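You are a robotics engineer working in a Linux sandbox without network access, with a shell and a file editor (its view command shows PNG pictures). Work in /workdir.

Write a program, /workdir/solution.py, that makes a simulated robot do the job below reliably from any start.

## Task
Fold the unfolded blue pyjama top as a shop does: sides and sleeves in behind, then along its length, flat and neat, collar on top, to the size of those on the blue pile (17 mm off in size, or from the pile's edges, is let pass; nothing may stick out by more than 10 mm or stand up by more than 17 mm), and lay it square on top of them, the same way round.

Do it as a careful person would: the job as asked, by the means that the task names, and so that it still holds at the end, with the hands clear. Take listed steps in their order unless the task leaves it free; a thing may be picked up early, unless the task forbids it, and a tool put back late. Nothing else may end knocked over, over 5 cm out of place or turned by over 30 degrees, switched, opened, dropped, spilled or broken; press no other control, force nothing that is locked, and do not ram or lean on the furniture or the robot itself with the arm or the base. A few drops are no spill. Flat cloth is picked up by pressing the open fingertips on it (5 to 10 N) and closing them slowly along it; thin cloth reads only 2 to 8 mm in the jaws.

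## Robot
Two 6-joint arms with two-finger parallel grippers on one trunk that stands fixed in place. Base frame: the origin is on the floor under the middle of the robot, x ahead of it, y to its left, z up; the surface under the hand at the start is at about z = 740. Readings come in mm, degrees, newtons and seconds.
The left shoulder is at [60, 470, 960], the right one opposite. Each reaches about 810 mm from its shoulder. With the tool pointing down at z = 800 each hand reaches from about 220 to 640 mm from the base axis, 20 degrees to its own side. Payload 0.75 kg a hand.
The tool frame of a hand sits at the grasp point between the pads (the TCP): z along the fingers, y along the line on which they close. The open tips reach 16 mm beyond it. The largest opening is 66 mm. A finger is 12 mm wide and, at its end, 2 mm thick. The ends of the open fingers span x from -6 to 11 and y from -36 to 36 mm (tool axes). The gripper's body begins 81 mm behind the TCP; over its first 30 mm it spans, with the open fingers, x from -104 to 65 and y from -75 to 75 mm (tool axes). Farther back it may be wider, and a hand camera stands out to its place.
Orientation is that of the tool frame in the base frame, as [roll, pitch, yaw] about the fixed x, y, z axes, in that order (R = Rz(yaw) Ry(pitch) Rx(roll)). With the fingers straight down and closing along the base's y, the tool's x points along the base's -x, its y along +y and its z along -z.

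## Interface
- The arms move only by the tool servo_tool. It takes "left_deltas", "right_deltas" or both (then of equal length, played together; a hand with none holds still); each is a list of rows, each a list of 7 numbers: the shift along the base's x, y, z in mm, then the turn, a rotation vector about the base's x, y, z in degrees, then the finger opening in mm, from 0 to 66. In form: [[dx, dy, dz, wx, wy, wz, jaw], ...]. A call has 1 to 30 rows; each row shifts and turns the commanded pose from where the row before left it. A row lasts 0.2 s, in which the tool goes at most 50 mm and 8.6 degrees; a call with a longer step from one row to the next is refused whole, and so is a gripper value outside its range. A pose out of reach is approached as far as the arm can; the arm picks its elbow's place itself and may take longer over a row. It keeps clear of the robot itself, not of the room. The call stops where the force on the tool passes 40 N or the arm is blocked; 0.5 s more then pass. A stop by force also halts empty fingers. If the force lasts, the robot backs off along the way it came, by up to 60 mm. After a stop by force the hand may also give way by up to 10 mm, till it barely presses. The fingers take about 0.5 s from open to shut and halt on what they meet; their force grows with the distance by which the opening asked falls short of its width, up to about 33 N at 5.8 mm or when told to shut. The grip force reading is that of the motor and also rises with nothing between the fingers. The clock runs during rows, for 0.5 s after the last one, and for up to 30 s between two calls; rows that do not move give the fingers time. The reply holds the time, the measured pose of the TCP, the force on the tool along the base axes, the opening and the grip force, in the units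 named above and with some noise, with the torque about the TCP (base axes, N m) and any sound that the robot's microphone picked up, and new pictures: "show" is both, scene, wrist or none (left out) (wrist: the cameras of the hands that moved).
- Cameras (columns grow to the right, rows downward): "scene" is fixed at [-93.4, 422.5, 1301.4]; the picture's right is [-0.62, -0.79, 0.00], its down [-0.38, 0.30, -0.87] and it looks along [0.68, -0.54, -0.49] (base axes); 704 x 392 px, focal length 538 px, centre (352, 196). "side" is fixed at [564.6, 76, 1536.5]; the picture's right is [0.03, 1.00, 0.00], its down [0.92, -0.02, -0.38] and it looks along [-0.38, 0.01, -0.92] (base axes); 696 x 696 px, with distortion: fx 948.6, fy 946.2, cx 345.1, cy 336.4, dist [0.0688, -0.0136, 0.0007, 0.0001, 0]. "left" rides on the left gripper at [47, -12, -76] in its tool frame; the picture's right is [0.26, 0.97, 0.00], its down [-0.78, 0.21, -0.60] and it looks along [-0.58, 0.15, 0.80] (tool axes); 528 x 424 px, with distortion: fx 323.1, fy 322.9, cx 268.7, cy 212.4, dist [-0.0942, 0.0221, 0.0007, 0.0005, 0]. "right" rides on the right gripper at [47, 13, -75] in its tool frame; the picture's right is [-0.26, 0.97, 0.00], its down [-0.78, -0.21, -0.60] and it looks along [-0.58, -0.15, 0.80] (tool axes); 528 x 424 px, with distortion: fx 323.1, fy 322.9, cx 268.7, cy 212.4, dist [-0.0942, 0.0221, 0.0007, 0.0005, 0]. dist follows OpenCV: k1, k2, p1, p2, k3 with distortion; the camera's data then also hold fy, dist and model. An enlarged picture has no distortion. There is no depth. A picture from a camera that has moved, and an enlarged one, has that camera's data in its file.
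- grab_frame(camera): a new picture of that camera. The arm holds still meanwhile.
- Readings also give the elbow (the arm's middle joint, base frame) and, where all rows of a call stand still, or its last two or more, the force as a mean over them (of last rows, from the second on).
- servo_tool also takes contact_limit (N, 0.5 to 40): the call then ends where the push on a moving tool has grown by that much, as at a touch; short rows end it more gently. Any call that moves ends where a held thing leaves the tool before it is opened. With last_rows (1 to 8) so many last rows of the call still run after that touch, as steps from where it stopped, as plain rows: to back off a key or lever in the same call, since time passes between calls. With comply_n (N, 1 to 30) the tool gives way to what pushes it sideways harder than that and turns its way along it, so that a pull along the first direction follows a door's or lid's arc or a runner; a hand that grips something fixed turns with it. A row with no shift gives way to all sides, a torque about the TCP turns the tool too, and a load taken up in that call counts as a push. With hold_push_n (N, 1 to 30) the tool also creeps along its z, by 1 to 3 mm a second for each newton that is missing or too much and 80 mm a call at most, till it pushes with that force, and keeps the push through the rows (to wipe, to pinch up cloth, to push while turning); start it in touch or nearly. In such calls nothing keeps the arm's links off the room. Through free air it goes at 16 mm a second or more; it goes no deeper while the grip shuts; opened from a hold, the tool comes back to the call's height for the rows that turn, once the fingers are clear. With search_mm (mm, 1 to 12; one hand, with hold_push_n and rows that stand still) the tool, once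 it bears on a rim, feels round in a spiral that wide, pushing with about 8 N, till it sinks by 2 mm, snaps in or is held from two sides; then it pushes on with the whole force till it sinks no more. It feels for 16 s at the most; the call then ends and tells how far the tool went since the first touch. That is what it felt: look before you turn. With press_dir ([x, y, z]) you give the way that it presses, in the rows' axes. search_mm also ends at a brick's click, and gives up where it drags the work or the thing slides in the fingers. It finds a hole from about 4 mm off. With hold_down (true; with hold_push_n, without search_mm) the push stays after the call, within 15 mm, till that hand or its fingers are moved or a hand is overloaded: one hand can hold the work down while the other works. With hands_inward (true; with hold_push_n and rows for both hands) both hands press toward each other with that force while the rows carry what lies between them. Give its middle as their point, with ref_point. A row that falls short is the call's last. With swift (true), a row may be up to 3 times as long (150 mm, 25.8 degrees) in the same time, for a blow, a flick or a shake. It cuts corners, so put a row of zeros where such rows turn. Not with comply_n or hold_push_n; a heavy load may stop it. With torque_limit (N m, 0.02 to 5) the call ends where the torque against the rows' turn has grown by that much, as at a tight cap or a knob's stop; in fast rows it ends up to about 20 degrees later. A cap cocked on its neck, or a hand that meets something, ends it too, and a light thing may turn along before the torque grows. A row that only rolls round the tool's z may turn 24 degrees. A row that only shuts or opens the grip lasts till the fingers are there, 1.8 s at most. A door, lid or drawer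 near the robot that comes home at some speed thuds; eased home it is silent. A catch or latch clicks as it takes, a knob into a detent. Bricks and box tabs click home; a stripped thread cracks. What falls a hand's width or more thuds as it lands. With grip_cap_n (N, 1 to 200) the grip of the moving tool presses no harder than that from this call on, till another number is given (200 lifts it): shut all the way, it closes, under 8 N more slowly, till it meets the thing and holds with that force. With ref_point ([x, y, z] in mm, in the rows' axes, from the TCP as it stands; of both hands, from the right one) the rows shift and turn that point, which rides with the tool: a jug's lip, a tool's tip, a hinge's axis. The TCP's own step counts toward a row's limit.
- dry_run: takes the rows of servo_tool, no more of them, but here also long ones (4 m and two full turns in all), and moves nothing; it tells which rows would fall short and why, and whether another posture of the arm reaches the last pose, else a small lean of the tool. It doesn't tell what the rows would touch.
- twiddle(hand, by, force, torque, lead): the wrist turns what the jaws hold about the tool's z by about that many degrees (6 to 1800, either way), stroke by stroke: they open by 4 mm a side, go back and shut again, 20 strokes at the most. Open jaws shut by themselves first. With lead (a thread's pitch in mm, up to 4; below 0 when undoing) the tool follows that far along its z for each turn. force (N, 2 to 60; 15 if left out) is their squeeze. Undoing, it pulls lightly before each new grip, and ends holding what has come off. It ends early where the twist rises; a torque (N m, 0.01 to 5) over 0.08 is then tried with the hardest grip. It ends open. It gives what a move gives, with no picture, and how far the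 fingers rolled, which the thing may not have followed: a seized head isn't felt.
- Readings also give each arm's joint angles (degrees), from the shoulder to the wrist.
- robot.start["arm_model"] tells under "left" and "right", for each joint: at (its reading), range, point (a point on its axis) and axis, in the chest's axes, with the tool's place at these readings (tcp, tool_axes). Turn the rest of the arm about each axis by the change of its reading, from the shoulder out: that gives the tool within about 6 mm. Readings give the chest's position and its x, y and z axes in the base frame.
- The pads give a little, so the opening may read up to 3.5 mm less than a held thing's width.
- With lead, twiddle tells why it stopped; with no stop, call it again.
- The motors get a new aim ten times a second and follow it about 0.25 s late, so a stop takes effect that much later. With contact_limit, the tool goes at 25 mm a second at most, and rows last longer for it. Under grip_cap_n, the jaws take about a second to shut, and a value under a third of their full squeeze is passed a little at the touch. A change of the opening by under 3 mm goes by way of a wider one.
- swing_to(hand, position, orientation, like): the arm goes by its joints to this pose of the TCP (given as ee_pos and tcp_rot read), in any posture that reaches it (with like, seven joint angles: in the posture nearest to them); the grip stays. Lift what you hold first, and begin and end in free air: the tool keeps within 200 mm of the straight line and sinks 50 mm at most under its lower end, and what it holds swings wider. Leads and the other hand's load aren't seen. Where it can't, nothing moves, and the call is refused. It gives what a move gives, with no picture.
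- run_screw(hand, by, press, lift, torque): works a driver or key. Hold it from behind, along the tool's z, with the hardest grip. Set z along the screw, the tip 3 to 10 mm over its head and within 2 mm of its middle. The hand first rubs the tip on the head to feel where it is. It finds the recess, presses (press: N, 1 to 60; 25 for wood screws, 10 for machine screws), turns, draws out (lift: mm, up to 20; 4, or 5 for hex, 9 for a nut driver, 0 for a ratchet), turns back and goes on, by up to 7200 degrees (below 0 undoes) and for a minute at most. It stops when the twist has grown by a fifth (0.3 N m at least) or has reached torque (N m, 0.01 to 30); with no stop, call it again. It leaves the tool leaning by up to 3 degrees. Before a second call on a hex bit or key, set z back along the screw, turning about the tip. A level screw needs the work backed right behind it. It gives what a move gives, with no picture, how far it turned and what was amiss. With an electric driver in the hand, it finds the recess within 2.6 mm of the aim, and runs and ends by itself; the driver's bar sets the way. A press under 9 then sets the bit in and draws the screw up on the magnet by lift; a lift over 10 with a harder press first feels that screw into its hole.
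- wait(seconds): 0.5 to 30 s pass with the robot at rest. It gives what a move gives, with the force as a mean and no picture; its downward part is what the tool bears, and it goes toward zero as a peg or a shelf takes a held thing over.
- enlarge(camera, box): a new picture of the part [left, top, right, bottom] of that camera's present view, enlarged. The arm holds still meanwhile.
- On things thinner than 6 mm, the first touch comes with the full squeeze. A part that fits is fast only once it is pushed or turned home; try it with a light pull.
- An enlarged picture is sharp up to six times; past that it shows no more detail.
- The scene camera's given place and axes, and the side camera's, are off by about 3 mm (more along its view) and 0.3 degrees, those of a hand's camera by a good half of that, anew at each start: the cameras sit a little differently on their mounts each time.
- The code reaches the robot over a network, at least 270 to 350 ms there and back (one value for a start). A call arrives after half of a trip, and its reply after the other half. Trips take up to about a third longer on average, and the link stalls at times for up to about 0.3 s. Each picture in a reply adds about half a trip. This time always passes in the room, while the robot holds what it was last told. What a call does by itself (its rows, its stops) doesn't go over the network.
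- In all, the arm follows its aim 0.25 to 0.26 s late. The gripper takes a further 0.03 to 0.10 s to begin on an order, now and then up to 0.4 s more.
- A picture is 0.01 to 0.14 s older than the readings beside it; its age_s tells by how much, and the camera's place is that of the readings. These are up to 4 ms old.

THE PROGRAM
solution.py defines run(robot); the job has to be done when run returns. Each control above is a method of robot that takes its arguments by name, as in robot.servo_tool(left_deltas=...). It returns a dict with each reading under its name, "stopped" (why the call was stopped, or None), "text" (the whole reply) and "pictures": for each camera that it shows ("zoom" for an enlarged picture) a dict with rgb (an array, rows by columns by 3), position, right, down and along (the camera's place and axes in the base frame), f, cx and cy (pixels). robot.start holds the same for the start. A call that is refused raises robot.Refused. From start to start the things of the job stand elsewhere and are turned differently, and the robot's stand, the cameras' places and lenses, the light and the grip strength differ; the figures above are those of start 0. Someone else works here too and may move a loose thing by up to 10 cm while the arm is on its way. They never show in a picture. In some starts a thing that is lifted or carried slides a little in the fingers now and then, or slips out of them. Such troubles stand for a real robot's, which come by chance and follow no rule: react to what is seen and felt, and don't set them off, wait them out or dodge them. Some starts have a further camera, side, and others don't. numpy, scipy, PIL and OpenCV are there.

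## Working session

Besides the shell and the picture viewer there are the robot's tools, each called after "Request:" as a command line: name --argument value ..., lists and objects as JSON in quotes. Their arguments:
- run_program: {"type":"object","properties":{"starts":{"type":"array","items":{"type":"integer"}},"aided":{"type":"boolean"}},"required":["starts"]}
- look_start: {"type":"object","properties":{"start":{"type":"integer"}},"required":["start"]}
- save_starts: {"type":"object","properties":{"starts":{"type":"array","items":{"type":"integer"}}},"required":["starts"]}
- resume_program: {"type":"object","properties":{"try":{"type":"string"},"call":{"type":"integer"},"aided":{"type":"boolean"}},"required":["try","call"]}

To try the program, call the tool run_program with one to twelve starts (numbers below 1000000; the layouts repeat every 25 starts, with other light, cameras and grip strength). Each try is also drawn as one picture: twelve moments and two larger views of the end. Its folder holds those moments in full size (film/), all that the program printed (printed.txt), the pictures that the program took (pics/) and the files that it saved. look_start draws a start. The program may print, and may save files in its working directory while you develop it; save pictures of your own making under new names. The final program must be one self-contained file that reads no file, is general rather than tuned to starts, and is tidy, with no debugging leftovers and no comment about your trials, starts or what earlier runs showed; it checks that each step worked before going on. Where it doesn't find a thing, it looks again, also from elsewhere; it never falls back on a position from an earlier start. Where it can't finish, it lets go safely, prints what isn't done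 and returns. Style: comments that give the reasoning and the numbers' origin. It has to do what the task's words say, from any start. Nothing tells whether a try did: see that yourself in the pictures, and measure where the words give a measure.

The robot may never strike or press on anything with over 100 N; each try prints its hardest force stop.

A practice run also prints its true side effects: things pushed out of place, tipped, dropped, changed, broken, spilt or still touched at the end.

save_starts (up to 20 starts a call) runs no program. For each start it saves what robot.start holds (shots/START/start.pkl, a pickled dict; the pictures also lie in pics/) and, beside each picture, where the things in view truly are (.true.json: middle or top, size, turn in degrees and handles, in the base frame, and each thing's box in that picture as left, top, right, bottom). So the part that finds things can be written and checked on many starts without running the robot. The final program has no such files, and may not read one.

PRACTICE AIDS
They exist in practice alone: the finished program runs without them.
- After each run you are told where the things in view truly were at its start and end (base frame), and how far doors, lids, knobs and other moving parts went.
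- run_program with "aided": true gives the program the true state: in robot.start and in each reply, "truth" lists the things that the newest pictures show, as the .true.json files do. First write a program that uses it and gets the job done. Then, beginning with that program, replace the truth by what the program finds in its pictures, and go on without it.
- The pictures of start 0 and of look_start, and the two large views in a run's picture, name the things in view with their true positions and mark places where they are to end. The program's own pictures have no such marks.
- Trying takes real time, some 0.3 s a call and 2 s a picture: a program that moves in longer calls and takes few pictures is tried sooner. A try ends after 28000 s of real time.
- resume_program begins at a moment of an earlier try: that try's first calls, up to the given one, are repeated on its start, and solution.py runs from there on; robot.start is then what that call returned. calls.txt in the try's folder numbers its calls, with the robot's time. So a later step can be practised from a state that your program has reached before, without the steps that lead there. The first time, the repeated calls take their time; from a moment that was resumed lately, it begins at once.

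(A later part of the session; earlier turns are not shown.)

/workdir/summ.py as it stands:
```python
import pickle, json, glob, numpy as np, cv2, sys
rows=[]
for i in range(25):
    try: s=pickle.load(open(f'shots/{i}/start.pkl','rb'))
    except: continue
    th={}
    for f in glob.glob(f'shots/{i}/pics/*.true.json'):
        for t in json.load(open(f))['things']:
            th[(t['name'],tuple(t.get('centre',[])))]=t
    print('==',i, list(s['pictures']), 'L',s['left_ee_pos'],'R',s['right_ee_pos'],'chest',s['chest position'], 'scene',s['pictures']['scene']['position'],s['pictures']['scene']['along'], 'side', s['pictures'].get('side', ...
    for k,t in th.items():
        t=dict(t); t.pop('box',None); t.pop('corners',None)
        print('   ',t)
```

```bash
cd /workdir; python3 summ.py | sed -n '/== 20/,$p'; cat > mont.py <<'E'
import pickle, numpy as np, cv2, sys
for cam,(w,h) in dict(scene=(400,223),side=(320,320),left=(330,265),right=(330,265)).items():
    ims=[]
    for i in range(25):
        s=pickle.load(open(f'shots/{i}/start.pkl','rb'))
        p=s['pictures'].get(cam)
        im=cv2.resize(p['rgb'][:,:,::-1],(w,h),interpolation=cv2.INTER_AREA) if p else np.zeros((h,w,3),np.uint8)
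        im=im.copy(); cv2.putText(im,str(i),(5,20),0,0.7,(0,255,255),2); ims.append(im)
    cv2.imwrite(f'pics/m_{cam}.png',np.vstack([np.hstack(ims[r*5:r*5+5]) for r in range(5)]))
E
python3 mont.py
```

```text
== 20 ['scene', 'right', 'left', 'side'] L [267.9, 111.7, 1067.7] R [324.5, -141.3, 1016.6] chest [0.1, 0.0, 960.0] scene [ 656.3 -288.  1407.3] [-0.5456  0.4169 -0.727 ] side [ 149.2   15.4 1576.2] [60.0, 470.0, 0.0]
    {'name': 'unfolded blue pyjama top', 'centre': [415.0, -1.0, 742.0], 'top_z': 748.0, 'own_corners': [[628.0, 189.0, 742.0], [663.0, -142.0, 742.0], [327.0, -264.0, 743.0], [274.0, 238.0, 743.0]], 'lies_open': 1.0, 'neck': [213.0, -22.0, 742.0]}
    {'name': 'folded blue pyjama top', 'centre': [326.0, 378.0, 771.0], 'size': [189.0, 229.0, 21.0], 'yaw': -93.0, 'tilt': 0, 'foot_top_z': [761.0, 782.0]}
    {'name': 'folded blue pyjama top', 'centre': [325.0, 378.0, 750.0], 'size': [189.0, 229.0, 21.0], 'yaw': -96.0, 'tilt': 0, 'foot_top_z': [738.0, 762.0]}
== 21 ['scene', 'right', 'left', 'side'] L [269.3, 108.2, 1072.3] R [383.4, -166.9, 980.6] chest [0.1, -0.0, 960.0] scene [ 913.9 -162.6 1715.3] [-0.5929  0.188  -0.783 ] side [  41.5  -40.8 1545.1] [60.0, 470.0, 0.0]
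    {'name': 'unfolded blue pyjama top', 'centre': [418.0, -24.0, 742.0], 'top_z': 748.0, 'own_corners': [[615.0, 182.0, 742.0], [676.0, -145.0, 742.0], [351.0, -293.0, 743.0], [259.0, 203.0, 743.0]], 'lies_open': 1.0, 'neck': [219.0, -62.0, 742.0]}
    {'name': 'folded blue pyjama top', 'centre': [326.0, 403.0, 771.0], 'size': [189.0, 229.0, 21.0], 'yaw': -81.0, 'tilt': 0, 'foot_top_z': [761.0, 782.0]}
    {'name': 'folded blue pyjama top', 'centre': [326.0, 411.0, 750.0], 'size': [189.0, 229.0, 21.0], 'yaw': -84.0, 'tilt': 0, 'foot_top_z': [738.0, 762.0]}
== 22 ['scene', 'right', 'left', 'side'] L [267.0, 114.7, 1065.1] R [404.6, -206.5, 968.7] chest [-0.2, -0.0, 960.1] scene [ 625.6  342.7 1348.2] [-0.4752 -0.5745 -0.6664] side [ 241.2  -88.7 1586.6] [60.0, 470.0, 0.0]
    {'name': 'unfolded blue pyjama top', 'centre': [413.0, -42.0, 742.0], 'top_z': 749.0, 'own_corners': [[635.0, 138.0, 742.0], [653.0, -195.0, 742.0], [312.0, -300.0, 743.0], [285.0, 204.0, 743.0]], 'lies_open': 1.0, 'neck': [210.0, -53.0, 742.0]}
    {'name': 'folded blue pyjama top', 'centre': [337.0, 385.0, 771.0], 'size': [189.0, 229.0, 21.0], 'yaw': -84.0, 'tilt': 0, 'foot_top_z': [761.0, 782.0]}
    {'name': 'folded blue pyjama top', 'centre': [337.0, 392.0, 750.0], 'size': [189.0, 229.0, 21.0], 'yaw': -86.0, 'tilt': 0, 'foot_top_z': [738.0, 762.0]}
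== 23 ['scene', 'right', 'left', 'side'] L [340.1, 98.1, 979.9] R [363.6, -207.0, 1023.7] chest [-0.2, -0.1, 960.0] scene [ 816.8 -199.9 1343.1] [-0.7257  0.2069 -0.6562] side [ 132.8  -81.8 1554.7] [60.0, 470.0, 0.0]
    {'name': 'unfolded blue pyjama top', 'centre': [445.0, -57.0, 742.0], 'top_z': 748.0, 'own_corners': [[656.0, 135.0, 742.0], [694.0, -196.0, 742.0], [359.0, -321.0, 743.0], [302.0, 181.0, 743.0]], 'lies_open': 1.0, 'neck': [243.0, -80.0, 742.0]}
    {'name': 'folded blue pyjama top', 'centre': [355.0, 349.0, 771.0], 'size': [189.0, 229.0, 21.0], 'yaw': -87.0, 'tilt': 0, 'foot_top_z': [761.0, 782.0]}
    {'name': 'folded blue pyjama top', 'centre': [354.0, 354.0, 750.0], 'size': [189.0, 229.0, 21.0], 'yaw': -90.0, 'tilt': 0, 'foot_top_z': [738.0, 762.0]}
== 24 ['scene', 'right', 'left', 'side'] L [394.2, 137.4, 968.1] R [331.1, -125.9, 1022.0] chest [0.0, -0.1, 960.1] scene [ -41.3  476.  1280.4] [ 0.534  -0.7093 -0.4601] side [  59.8  -66.5 1550.8] [60.0, 470.0, 0.0]
    {'name': 'unfolded blue pyjama top', 'centre': [410.0, -38.0, 742.0], 'top_z': 748.0, 'own_corners': [[586.0, 187.0, 742.0], [679.0, -133.0, 742.0], [371.0, -312.0, 743.0], [229.0, 172.0, 743.0]], 'lies_open': 1.0, 'neck': [215.0, -95.0, 742.0]}
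    {'name': 'folded blue pyjama top', 'centre': [337.0, 388.0, 771.0], 'size': [189.0, 229.0, 21.0], 'yaw': -93.0, 'tilt': 0, 'foot_top_z': [761.0, 782.0]}
    {'name': 'folded blue pyjama top', 'centre': [335.0, 388.0, 750.0], 'size': [189.0, 229.0, 21.0], 'yaw': -96.0, 'tilt': 0, 'foot_top_z': [738.0, 762.0]}
    {'name': 'parcel leaflet', 'centre': [591.0, 470.0, 873.0], 'size': [420.0, 193.0, 265.0], 'yaw': 90.0, 'tilt': 0, 'foot_top_z': [740.0, 1005.0]}
```

View /workdir/pics/m_scene.png

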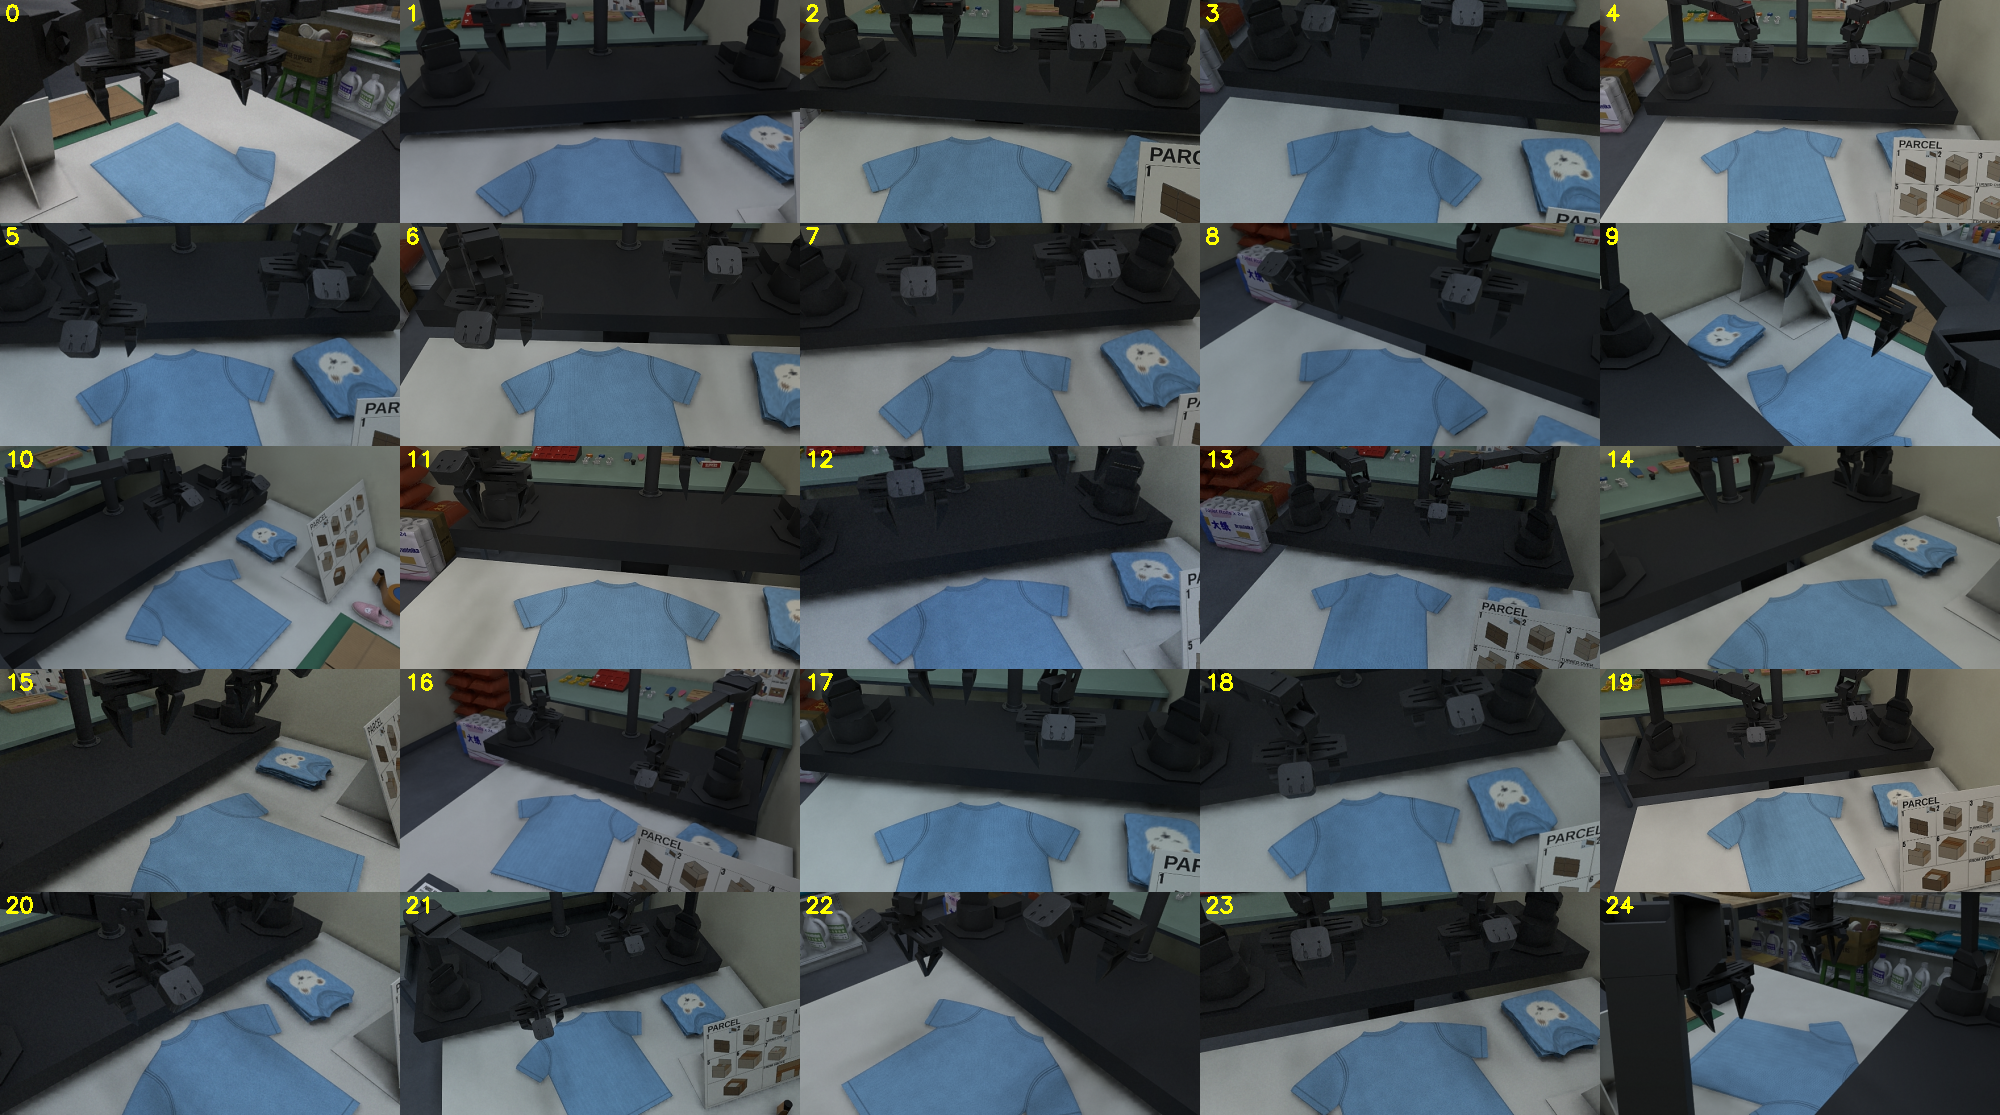

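View /workdir/pics/m_side.png

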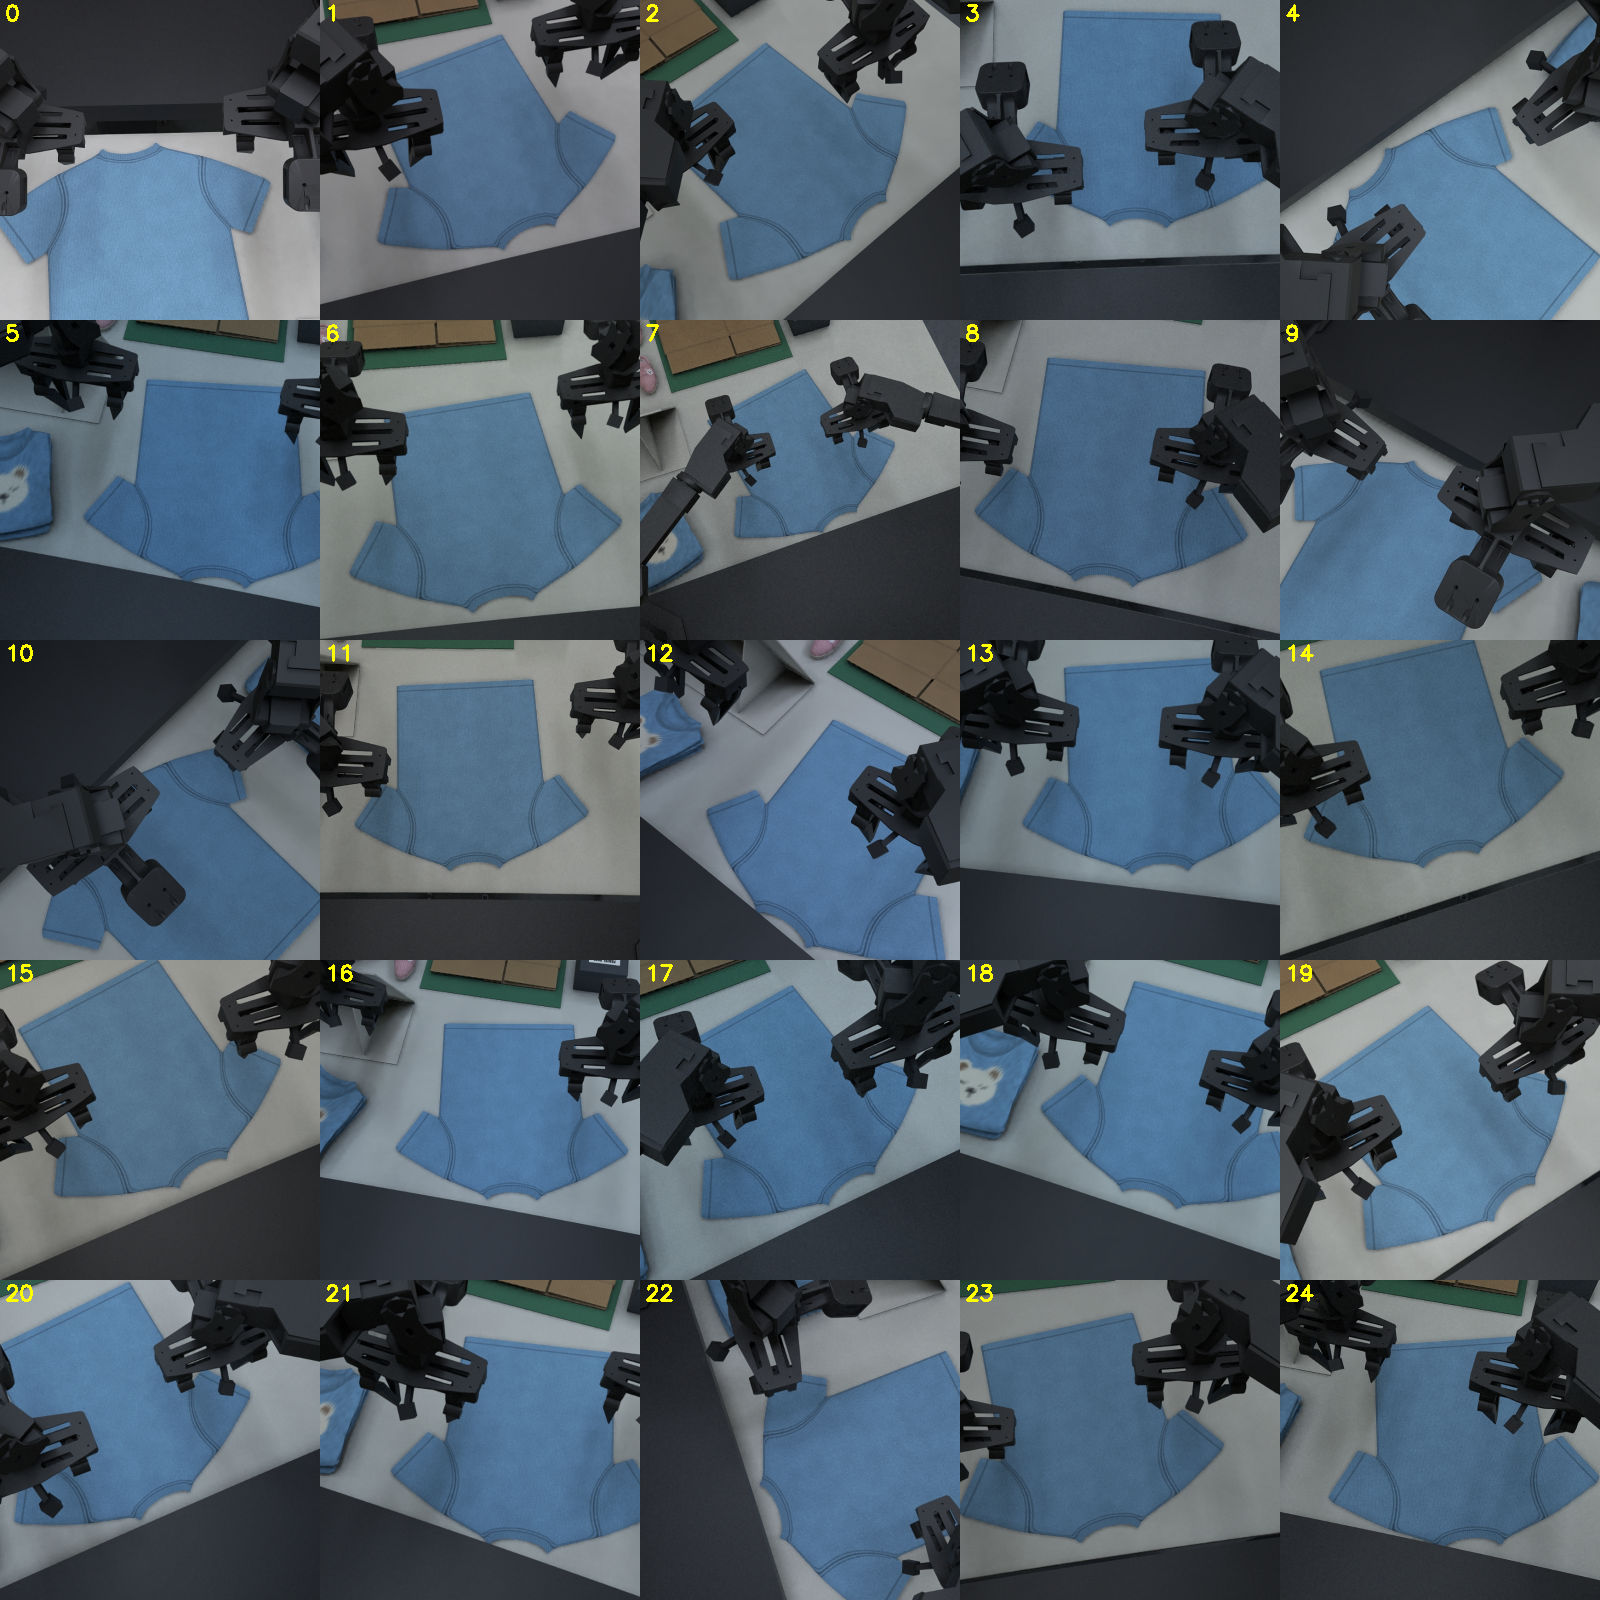

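View /workdir/pics/m_left.png

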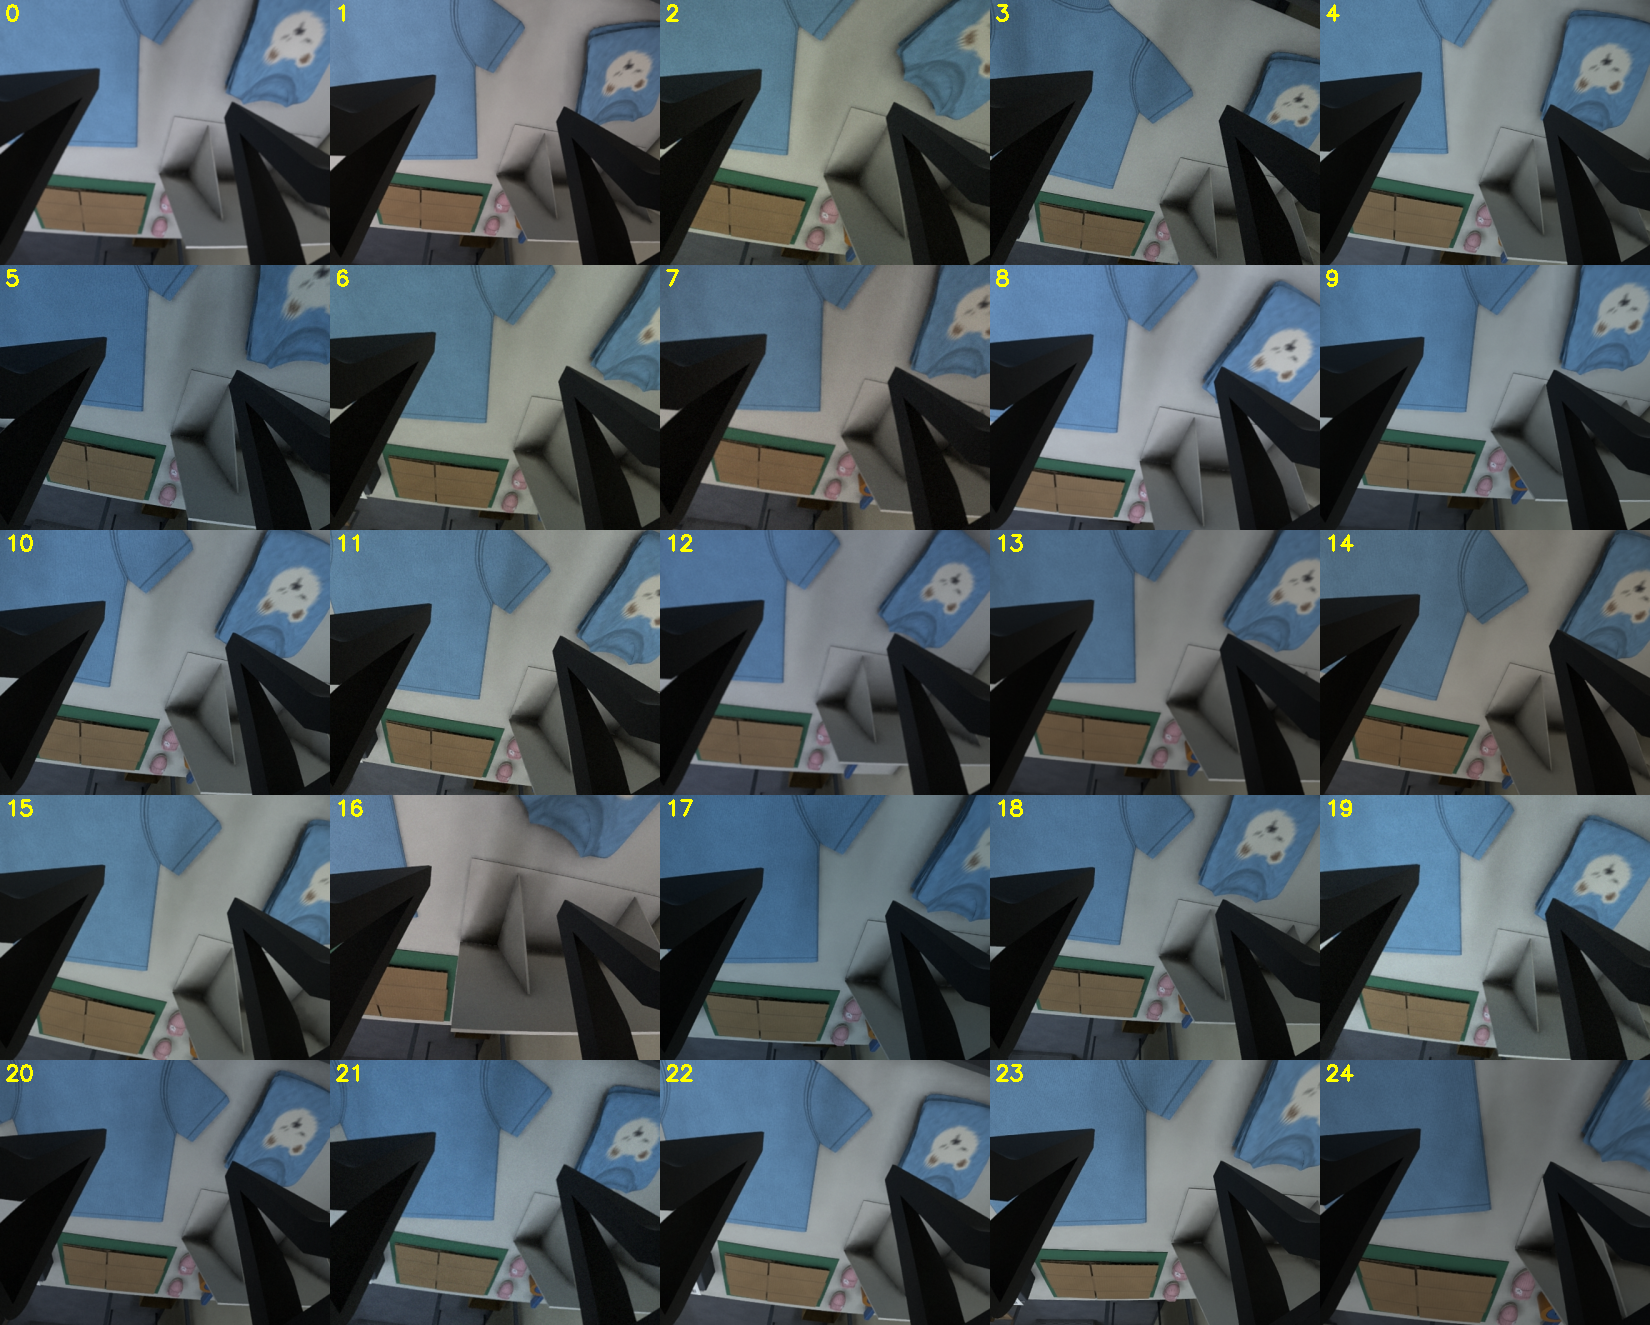

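```bash
cd /workdir; python3 -c "
import pickle,cv2,numpy as np
a=[cv2.resize(pickle.load(open(f'shots/{i}/start.pkl','rb'))['pictures']['scene']['rgb'][:,:,::-1],None,fx=1.4,fy=1.4,interpolation=cv2.INTER_CUBIC) for i in (10,21,18,4)]
im=np.vstack([np.hstack(a[:2]),np.hstack(a[2:])])
cv2.imwrite('pics/a.png',np.clip(255*(im/255.)**0.7,0,255).astype(np.uint8))
"
```

```text
(no output)
```

View /workdir/pics/a.png

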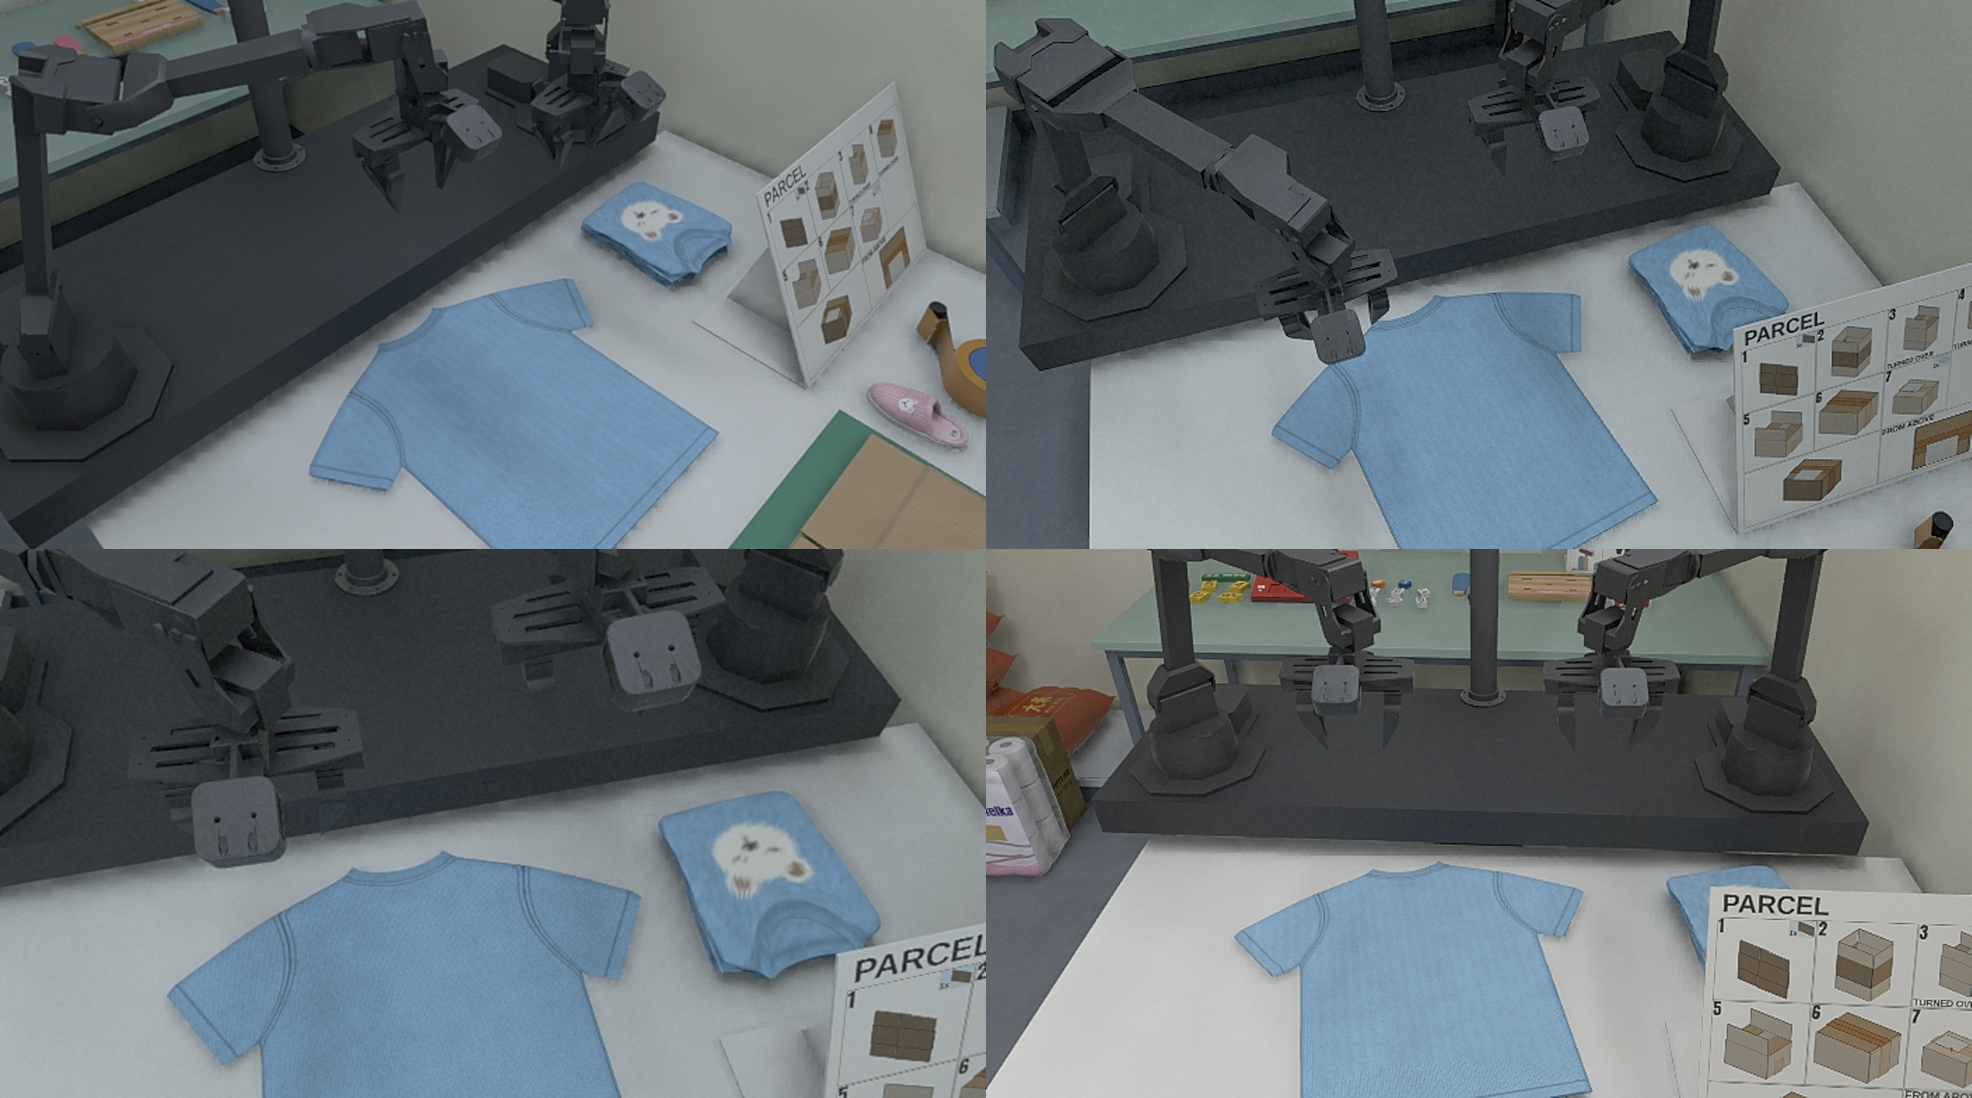

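```bash
cd /workdir; cat > geo.py <<'E'
import numpy as np, cv2, pickle
def proj(p,P):
    P=np.asarray(P,float); d=P-np.asarray(p['position'])
    z=d@np.asarray(p['along']); x=d@np.asarray(p['right'])/z; y=d@np.asarray(p['down'])/z
    if 'dist' in p:
        k1,k2,p1,p2,k3=p['dist']; r=x*x+y*y; g=1+k1*r+k2*r*r+k3*r**3
        x,y=x*g+2*p1*x*y+p2*(r+2*x*x), y*g+p1*(r+2*y*y)+2*p2*x*y
    return np.stack([p['f']*x+p['cx'],p.get('fy',p['f'])*y+p['cy']],-1),z
def top(p,z=742,x=(100,900),y=(-600,700),s=1.0):
    X,Y=np.meshgrid(np.arange(x[1],x[0],-s),np.arange(y[1],y[0],-s),indexing='ij')
    uv,d=proj(p,np.stack([X,Y,np.full_like(X,z)],-1)); uv[d<1]=-1
    return cv2.remap(p['rgb'],uv[...,0].astype('f4'),uv[...,1].astype('f4'),cv2.INTER_LINEAR)
def grid(im,x=(100,900),y=(-600,700),s=1.0):
    im=im.copy()
    for gx in range(100,1000,100):
        r=int((x[1]-gx)/s); cv2.line(im,(0,r),(im.shape[1],r),(255,255,0),1); cv2.putText(im,str(gx),(2,r-2),0,.45,(255,255,0),1)
    for gy in range(-600,800,100):
        c=int((y[1]-gy)/s); cv2.line(im,(c,0),(c,im.shape[0]),(255,255,0),1); cv2.putText(im,str(gy),(c+2,12),0,.45,(255,255,0),1)
    return im
def load(i): return pickle.load(open(f'/workdir/shots/{i}/start.pkl','rb'))
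E
python3 -c "
from geo import *
a=[grid(top(load(i)['pictures'][c],s=1.5),s=1.5) for i,c in ((21,'scene'),(7,'side'),(10,'scene'),(4,'scene'))]
cv2.imwrite('pics/a.png',np.vstack([np.hstack(a[:2]),np.hstack(a[2:])])[:,:,::-1])
m=load(0)['arm_model']['left']; P=np.array(m['point']); print(np.linalg.norm(np.diff(np.vstack([P,m['tcp']]),axis=0),axis=1))
u=P[3]-P[1]; f=P[5]-P[3]; print(np.degrees(np.arccos(u@f/np.linalg.norm(u)/np.linalg.norm(f))), np.degrees(np.arccos(u[2]/np.linalg.norm(u))))
"
```

```text
[ 48.           0.         305.8804505  199.95889578 100.04339059
 104.70864339  95.00763127]
76.63874319688605 15.539005716104183
```

View /workdir/pics/a.png

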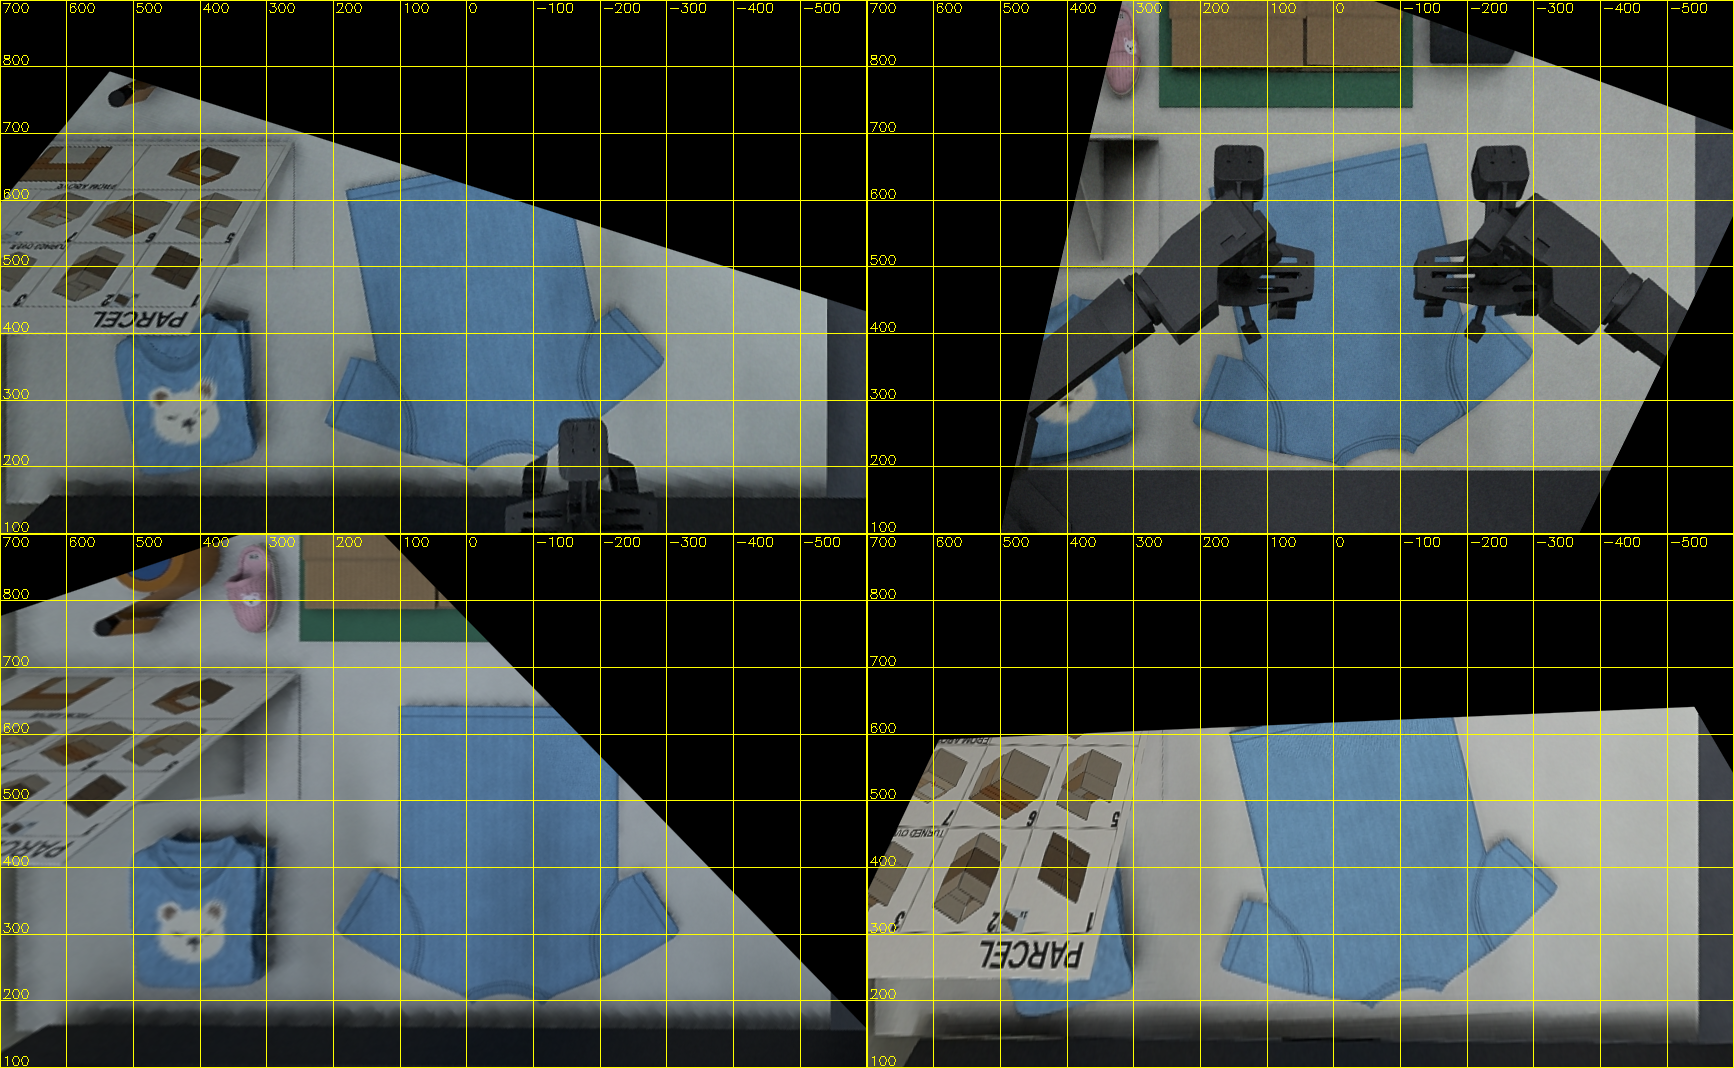

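```bash
mkdir -p /workdir/dev; cd /workdir; cat > dev/lib0.py <<'E'
import time, pickle, numpy as np, cv2
from scipy.spatial.transform import Rotation as Rot, Slerp
np.set_printoptions(precision=1, suppress=True, linewidth=200)
DOWN = Rot.from_euler('xyz',[180,0,180],degrees=True)
def ori(yaw=0, tilt=0, az=0):
    """fingers down, turned by yaw about z; then tips leaned by tilt toward azimuth az"""
    a=np.radians(az)
    return Rot.from_rotvec(np.radians(tilt)*np.array([np.sin(a),-np.cos(a),0]))*Rot.from_euler('z',yaw,degrees=True)*DOWN
class Bot:
    def __init__(s,robot):
        s.r=robot; s.last=robot.start; s.n=0; s.t0=time.time(); s.log=[]
        s.cmd={h:[np.array(s.last[h+'_ee_pos'],float),Rot.from_euler('xyz',s.last[h+'_tcp_rot'],degrees=True),min(66,s.last[h+'_finger_gap'])] for h in ('left','right')}
    def pos(s,h): return np.array(s.last[h+'_ee_pos'])
    def rot(s,h): return Rot.from_euler('xyz',s.last[h+'_tcp_rot'],degrees=True)
    def rep(s,tag,hands=('left','right')):
        l=s.last
        for h in hands:
            print(f"{tag:10s} t={l['time_s']:.1f} rt={time.time()-s.t0:.0f} {h[0]} p={s.pos(h)} e={s.pos(h)-s.cmd[h][0]} er={(s.rot(h)*s.cmd[h][1].inv()).as_rotvec(degrees=True)} F={np.array(l[h+'_force'])} gap={l[h+'_finger_gap']} gf={l[h+'_gripper_force']} stop={l['stopped']}",flush=True)
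    def rows(s,plans,tag='',**kw):
        """plans: hand -> list of (pos,rot,jaw)"""
        n=len(next(iter(plans.values())))
        for k in range(0,n,30):
            a={}
            for h,pl in plans.items():
                rows=[]
                for p,R,j in pl[k:k+30]:
                    c=s.cmd[h]; rows.append([*map(float,np.array(p)-c[0]),*map(float,(R*c[1].inv()).as_rotvec(degrees=True)),float(np.clip(j,0,66))]); s.cmd[h]=[np.array(p,float),R,j]
                a[h+'_deltas']=rows
            s.last=s.r.servo_tool(**a,**kw); s.log.append((tag,s.last,{h:(c[0],c[1].as_matrix(),c[2]) for h,c in s.cmd.items()}))
            if s.last['stopped']: break
        s.rep(tag,plans.keys()); return s.last
    def go(s,tag='',step=40,rstep=8,n=1,left=None,right=None,opts={}):
        T={h:t for h,t in (('left',left),('right',right)) if t is not None}
        for h,t in T.items():
            c=s.cmd[h]; t=T[h]=[c[i] if i>=len(t) or t[i] is None else t[i] for i in range(3)]
            n=max(n,int(np.ceil(np.linalg.norm(np.array(t[0])-c[0])/step)),int(np.ceil(np.degrees((t[1]*c[1].inv()).magnitude())/rstep)))
        pl={}
        for h,t in T.items():
            c=s.cmd[h]; sl=Slerp([0,1],Rot.concatenate([c[1],t[1]]))
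            pl[h]=[(c[0]+(np.array(t[0])-c[0])*u,sl(u),c[2]+(t[2]-c[2])*u) for u in np.arange(1,n+1)/n]
        return s.rows(pl,tag,**opts)
    def sync(s,h): s.cmd[h][0]=s.pos(h); s.cmd[h][1]=s.rot(h)
    def snap(s,tag,*cams):
        out={}
        for c in cams:
            r=s.r.grab_frame(camera=c); s.log.append((tag,r,None)); out[c]=r['pictures'][c]
        return out
    def zoom(s,tag,cam,box):
        r=s.r.enlarge(camera=cam,box=[int(b) for b in box]); s.log.append((tag,r,None)); return r['pictures']['zoom']
    def save(s): pickle.dump(s.log,open('log.pkl','wb'))
E
cat > dev/e1.py <<'E'
def run(robot):
    import os; print(os.getcwd(), robot.start.get('truth'))
    b=Bot(robot)
    b.go('still',right=[None],left=[None],n=2)
    b.go('over',right=[[370,-250,820],ori(0),40],left=[[330,300,1000]])
    b.go('still',right=[None],n=2)
    b.go('still',right=[None],n=2)
    b.go('down',right=[[370,-250,775]])
    r=b.go('touch',right=[[370,-250,735]],step=3,opts=dict(contact_limit=4,show='both')); print(r['text'])
    b.sync('right')
    r=b.go('press',right=[None],n=5,opts=dict(hold_push_n=7)); print(r['text'])
    r=b.go('close',right=[None,None,0],n=10,opts=dict(hold_push_n=7,show='both')); print(r['text'])
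    b.sync('right')
    b.go('lift',right=[b.pos('right')+[0,20,60]],step=10,opts=dict(show='both'))
    b.snap('x','side')
    b.go('over',right=[[350,-130,830]],step=15,opts=dict(show='both'))
    b.go('over',right=[[335,-65,775]],step=15,opts=dict(show='both'))
    b.go('open',right=[None,None,40],n=4,opts=dict(show='both'))
    r=b.go('up',right=[[335,-250,950]],step=30,opts=dict(show='both'))
    b.snap('x','side'); print(r.get('truth'))
    b.save()
E
cat dev/lib0.py dev/e1.py > solution.py
```

```text
(no output)
```

Request:
run_program --starts '[7]' --aided true

```text
start 7: the program ran to its end; ended at 32 s after 15 calls; force stops 0; side effects: none; picture: runs/004_start7/film.png
truly, at the start (base frame, mm): unfolded blue pyjama top middle [420.0, -24.0, 742.0], its own corners (two of the hem, then the upper outer ends) [[613.0, 186.0, 742.0], [680.0, -141.0, 742.0], [359.0, -295.0, 743.0], [256.0, 199.0, 743.0]], the middle of its top edge [221.0, -65.0, 742.0], 100% lying open; folded blue pyjama top middle [326.0, 400.0, 771.0], turned -75.0 degrees; folded blue pyjama top middle [325.0, 409.0, 750.0], turned -78.0 degrees
truly, at the end (base frame, mm): unfolded blue pyjama top middle [407.0, -21.0, 745.0], its own corners (two of the hem, then the upper outer ends) [[599.0, 170.0, 742.0], [658.0, -85.0, 746.0], [314.0, -125.0, 756.0], [243.0, 174.0, 742.0]], the middle of its top edge [217.0, -92.0, 742.0], 82% lying open; folded blue pyjama top middle [326.0, 400.0, 771.0], turned -75.0 degrees; folded blue pyjama top middle [325.0, 409.0, 750.0], turned -78.0 degrees; parcel leaflet middle [591.0, 470.0, 873.0], turned 90.0 degrees
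], [0.0, 1.0, 0.0], [-0.0001, 0.0, 1.0]]
close      t=17.3 rt=103 r p=[ 373.  -248.   759.3] e=[3.1 2.1 0.2] er=[ 0.6 -0.7  0. ] F=[-1.5 -1.9  8.7] gap=2.8 gf=24.0 stop=None
time_s: 17.3
left_ee_pos: [329.6, 300.1, 998.9]
left_tcp_rot: [179.5, -1.0, 179.9]
left_force: [0.3, -0.1, 0.7]
left_mean force: [0.54, -0.35, 0.44]
left_wrist_torque: [0.03, 0.03, -0.01]
left_finger_gap: 66.0
left_gripper_force: 0.0
left_joint angles: [32.2, -5.6, 0.0, 108.3, 0.1, 78.5, 32.1]
left_elbow: [85.1, 454.0, 1264.0]
right_ee_pos: [373.0, -248.0, 759.3]
right_tcp_rot: [178.6, 1.4, -179.9]
right_force: [-1.5, -1.9, 8.7]
right_mean force: [-1.66, -1.14, 8.59]
right_wrist_torque: [-0.04, 0.08, 0.0]
right_finger_gap: 2.8
right_gripper_force: 24.0
right_joint angles: [35.1, 28.1, 0.0, 114.3, 0.6, 35.7, 34.5]
right_elbow: [219.0, -358.1, 1197.0]
right joints allow a turn about the tool's z of: [140.0, -210.0]
chest position: [-0.1, 0.0, 959.9]
chest axes: [[1.0, 0.0, 0.0001], [0.0, 1.0, -0.0001], [-0.0001, 0.0001, 1.0]]
lift       t=19.9 rt=126 r p=[ 365.8 -234.4  799. ] e=[ -7.2  -6.4 -20.3] er=[-1.6  2.2 -0. ] F=[ 0.   0.1 -2.4] gap=2.8 gf=24.1 stop=None
over       t=23.0 rt=155 r p=[ 347.7 -133.3  822.9] e=[-2.3 -3.3 -7.1] er=[-0.6  0.6 -0. ] F=[-2.3 -2.7  0. ] gap=2.8 gf=23.8 stop=None
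over       t=25.4 rt=177 r p=[333.4 -69.7 768. ] e=[-1.6 -4.7 -7. ] er=[-0.8  0.6 -0. ] F=[-1.8 -4.5  2.3] gap=2.8 gf=24.3 stop=None
open       t=28.1 rt=200 r p=[333.2 -69.  767. ] e=[-1.8 -4.  -8. ] er=[-0.8  0.6 -0. ] F=[-2.  -3.   1.5] gap=40.4 gf=0.1 stop=None
up         t=31.1 rt=222 r p=[ 334.7 -248.3  936.3] e=[ -0.3   1.7 -13.7] er=[-1.   1.1 -0. ] F=[ 3.6  2.4 -0.7] gap=40.4 gf=0.0 stop=None
[{'name': 'unfolded blue pyjama top', 'centre': [407.0, -21.0, 745.0], 'corners': [[245.0, -176.0, 750.0], [659.0, -102.0, 753.0], [599.0, 170.0, 742.0], [243.0, 174.0, 742.0]], 'top_z': 771.0, 'own_corners': [[599.0, 170.0, 742.0], [658.0, -85.0, 746.0], [314.0, -125.0, 756.0], [243.0, 174.0, 742.0]], 'lies_open': 0.82, 'neck': [217.0, -92.0, 742.0]}, {'name': 'folded blue pyjama top', 'centre': [326.0, 400.0, 771.0], 'size': [189.0, 229.0, 21.0], 'yaw': -75.0, 'tilt': 0, 'foot_top_z': [761.0, 782.0]}, {'name': 'folded blue pyjama top', 'centre': [325.0, 409.0, 750.0], 'size': [189.0, 229.0, 21.0], 'yaw': -78.0, 'tilt': 0, 'foot_top_z': [738.0, 762.0]}, {'name': 'parcel leaflet', 'centre': [591.0, 470.0, 873.0], 'size': [420.0, 193.0, 265.0], 'yaw': 90.0, 'tilt': 0, 'foot_top_z': [740.0, 1005.0]}]
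```

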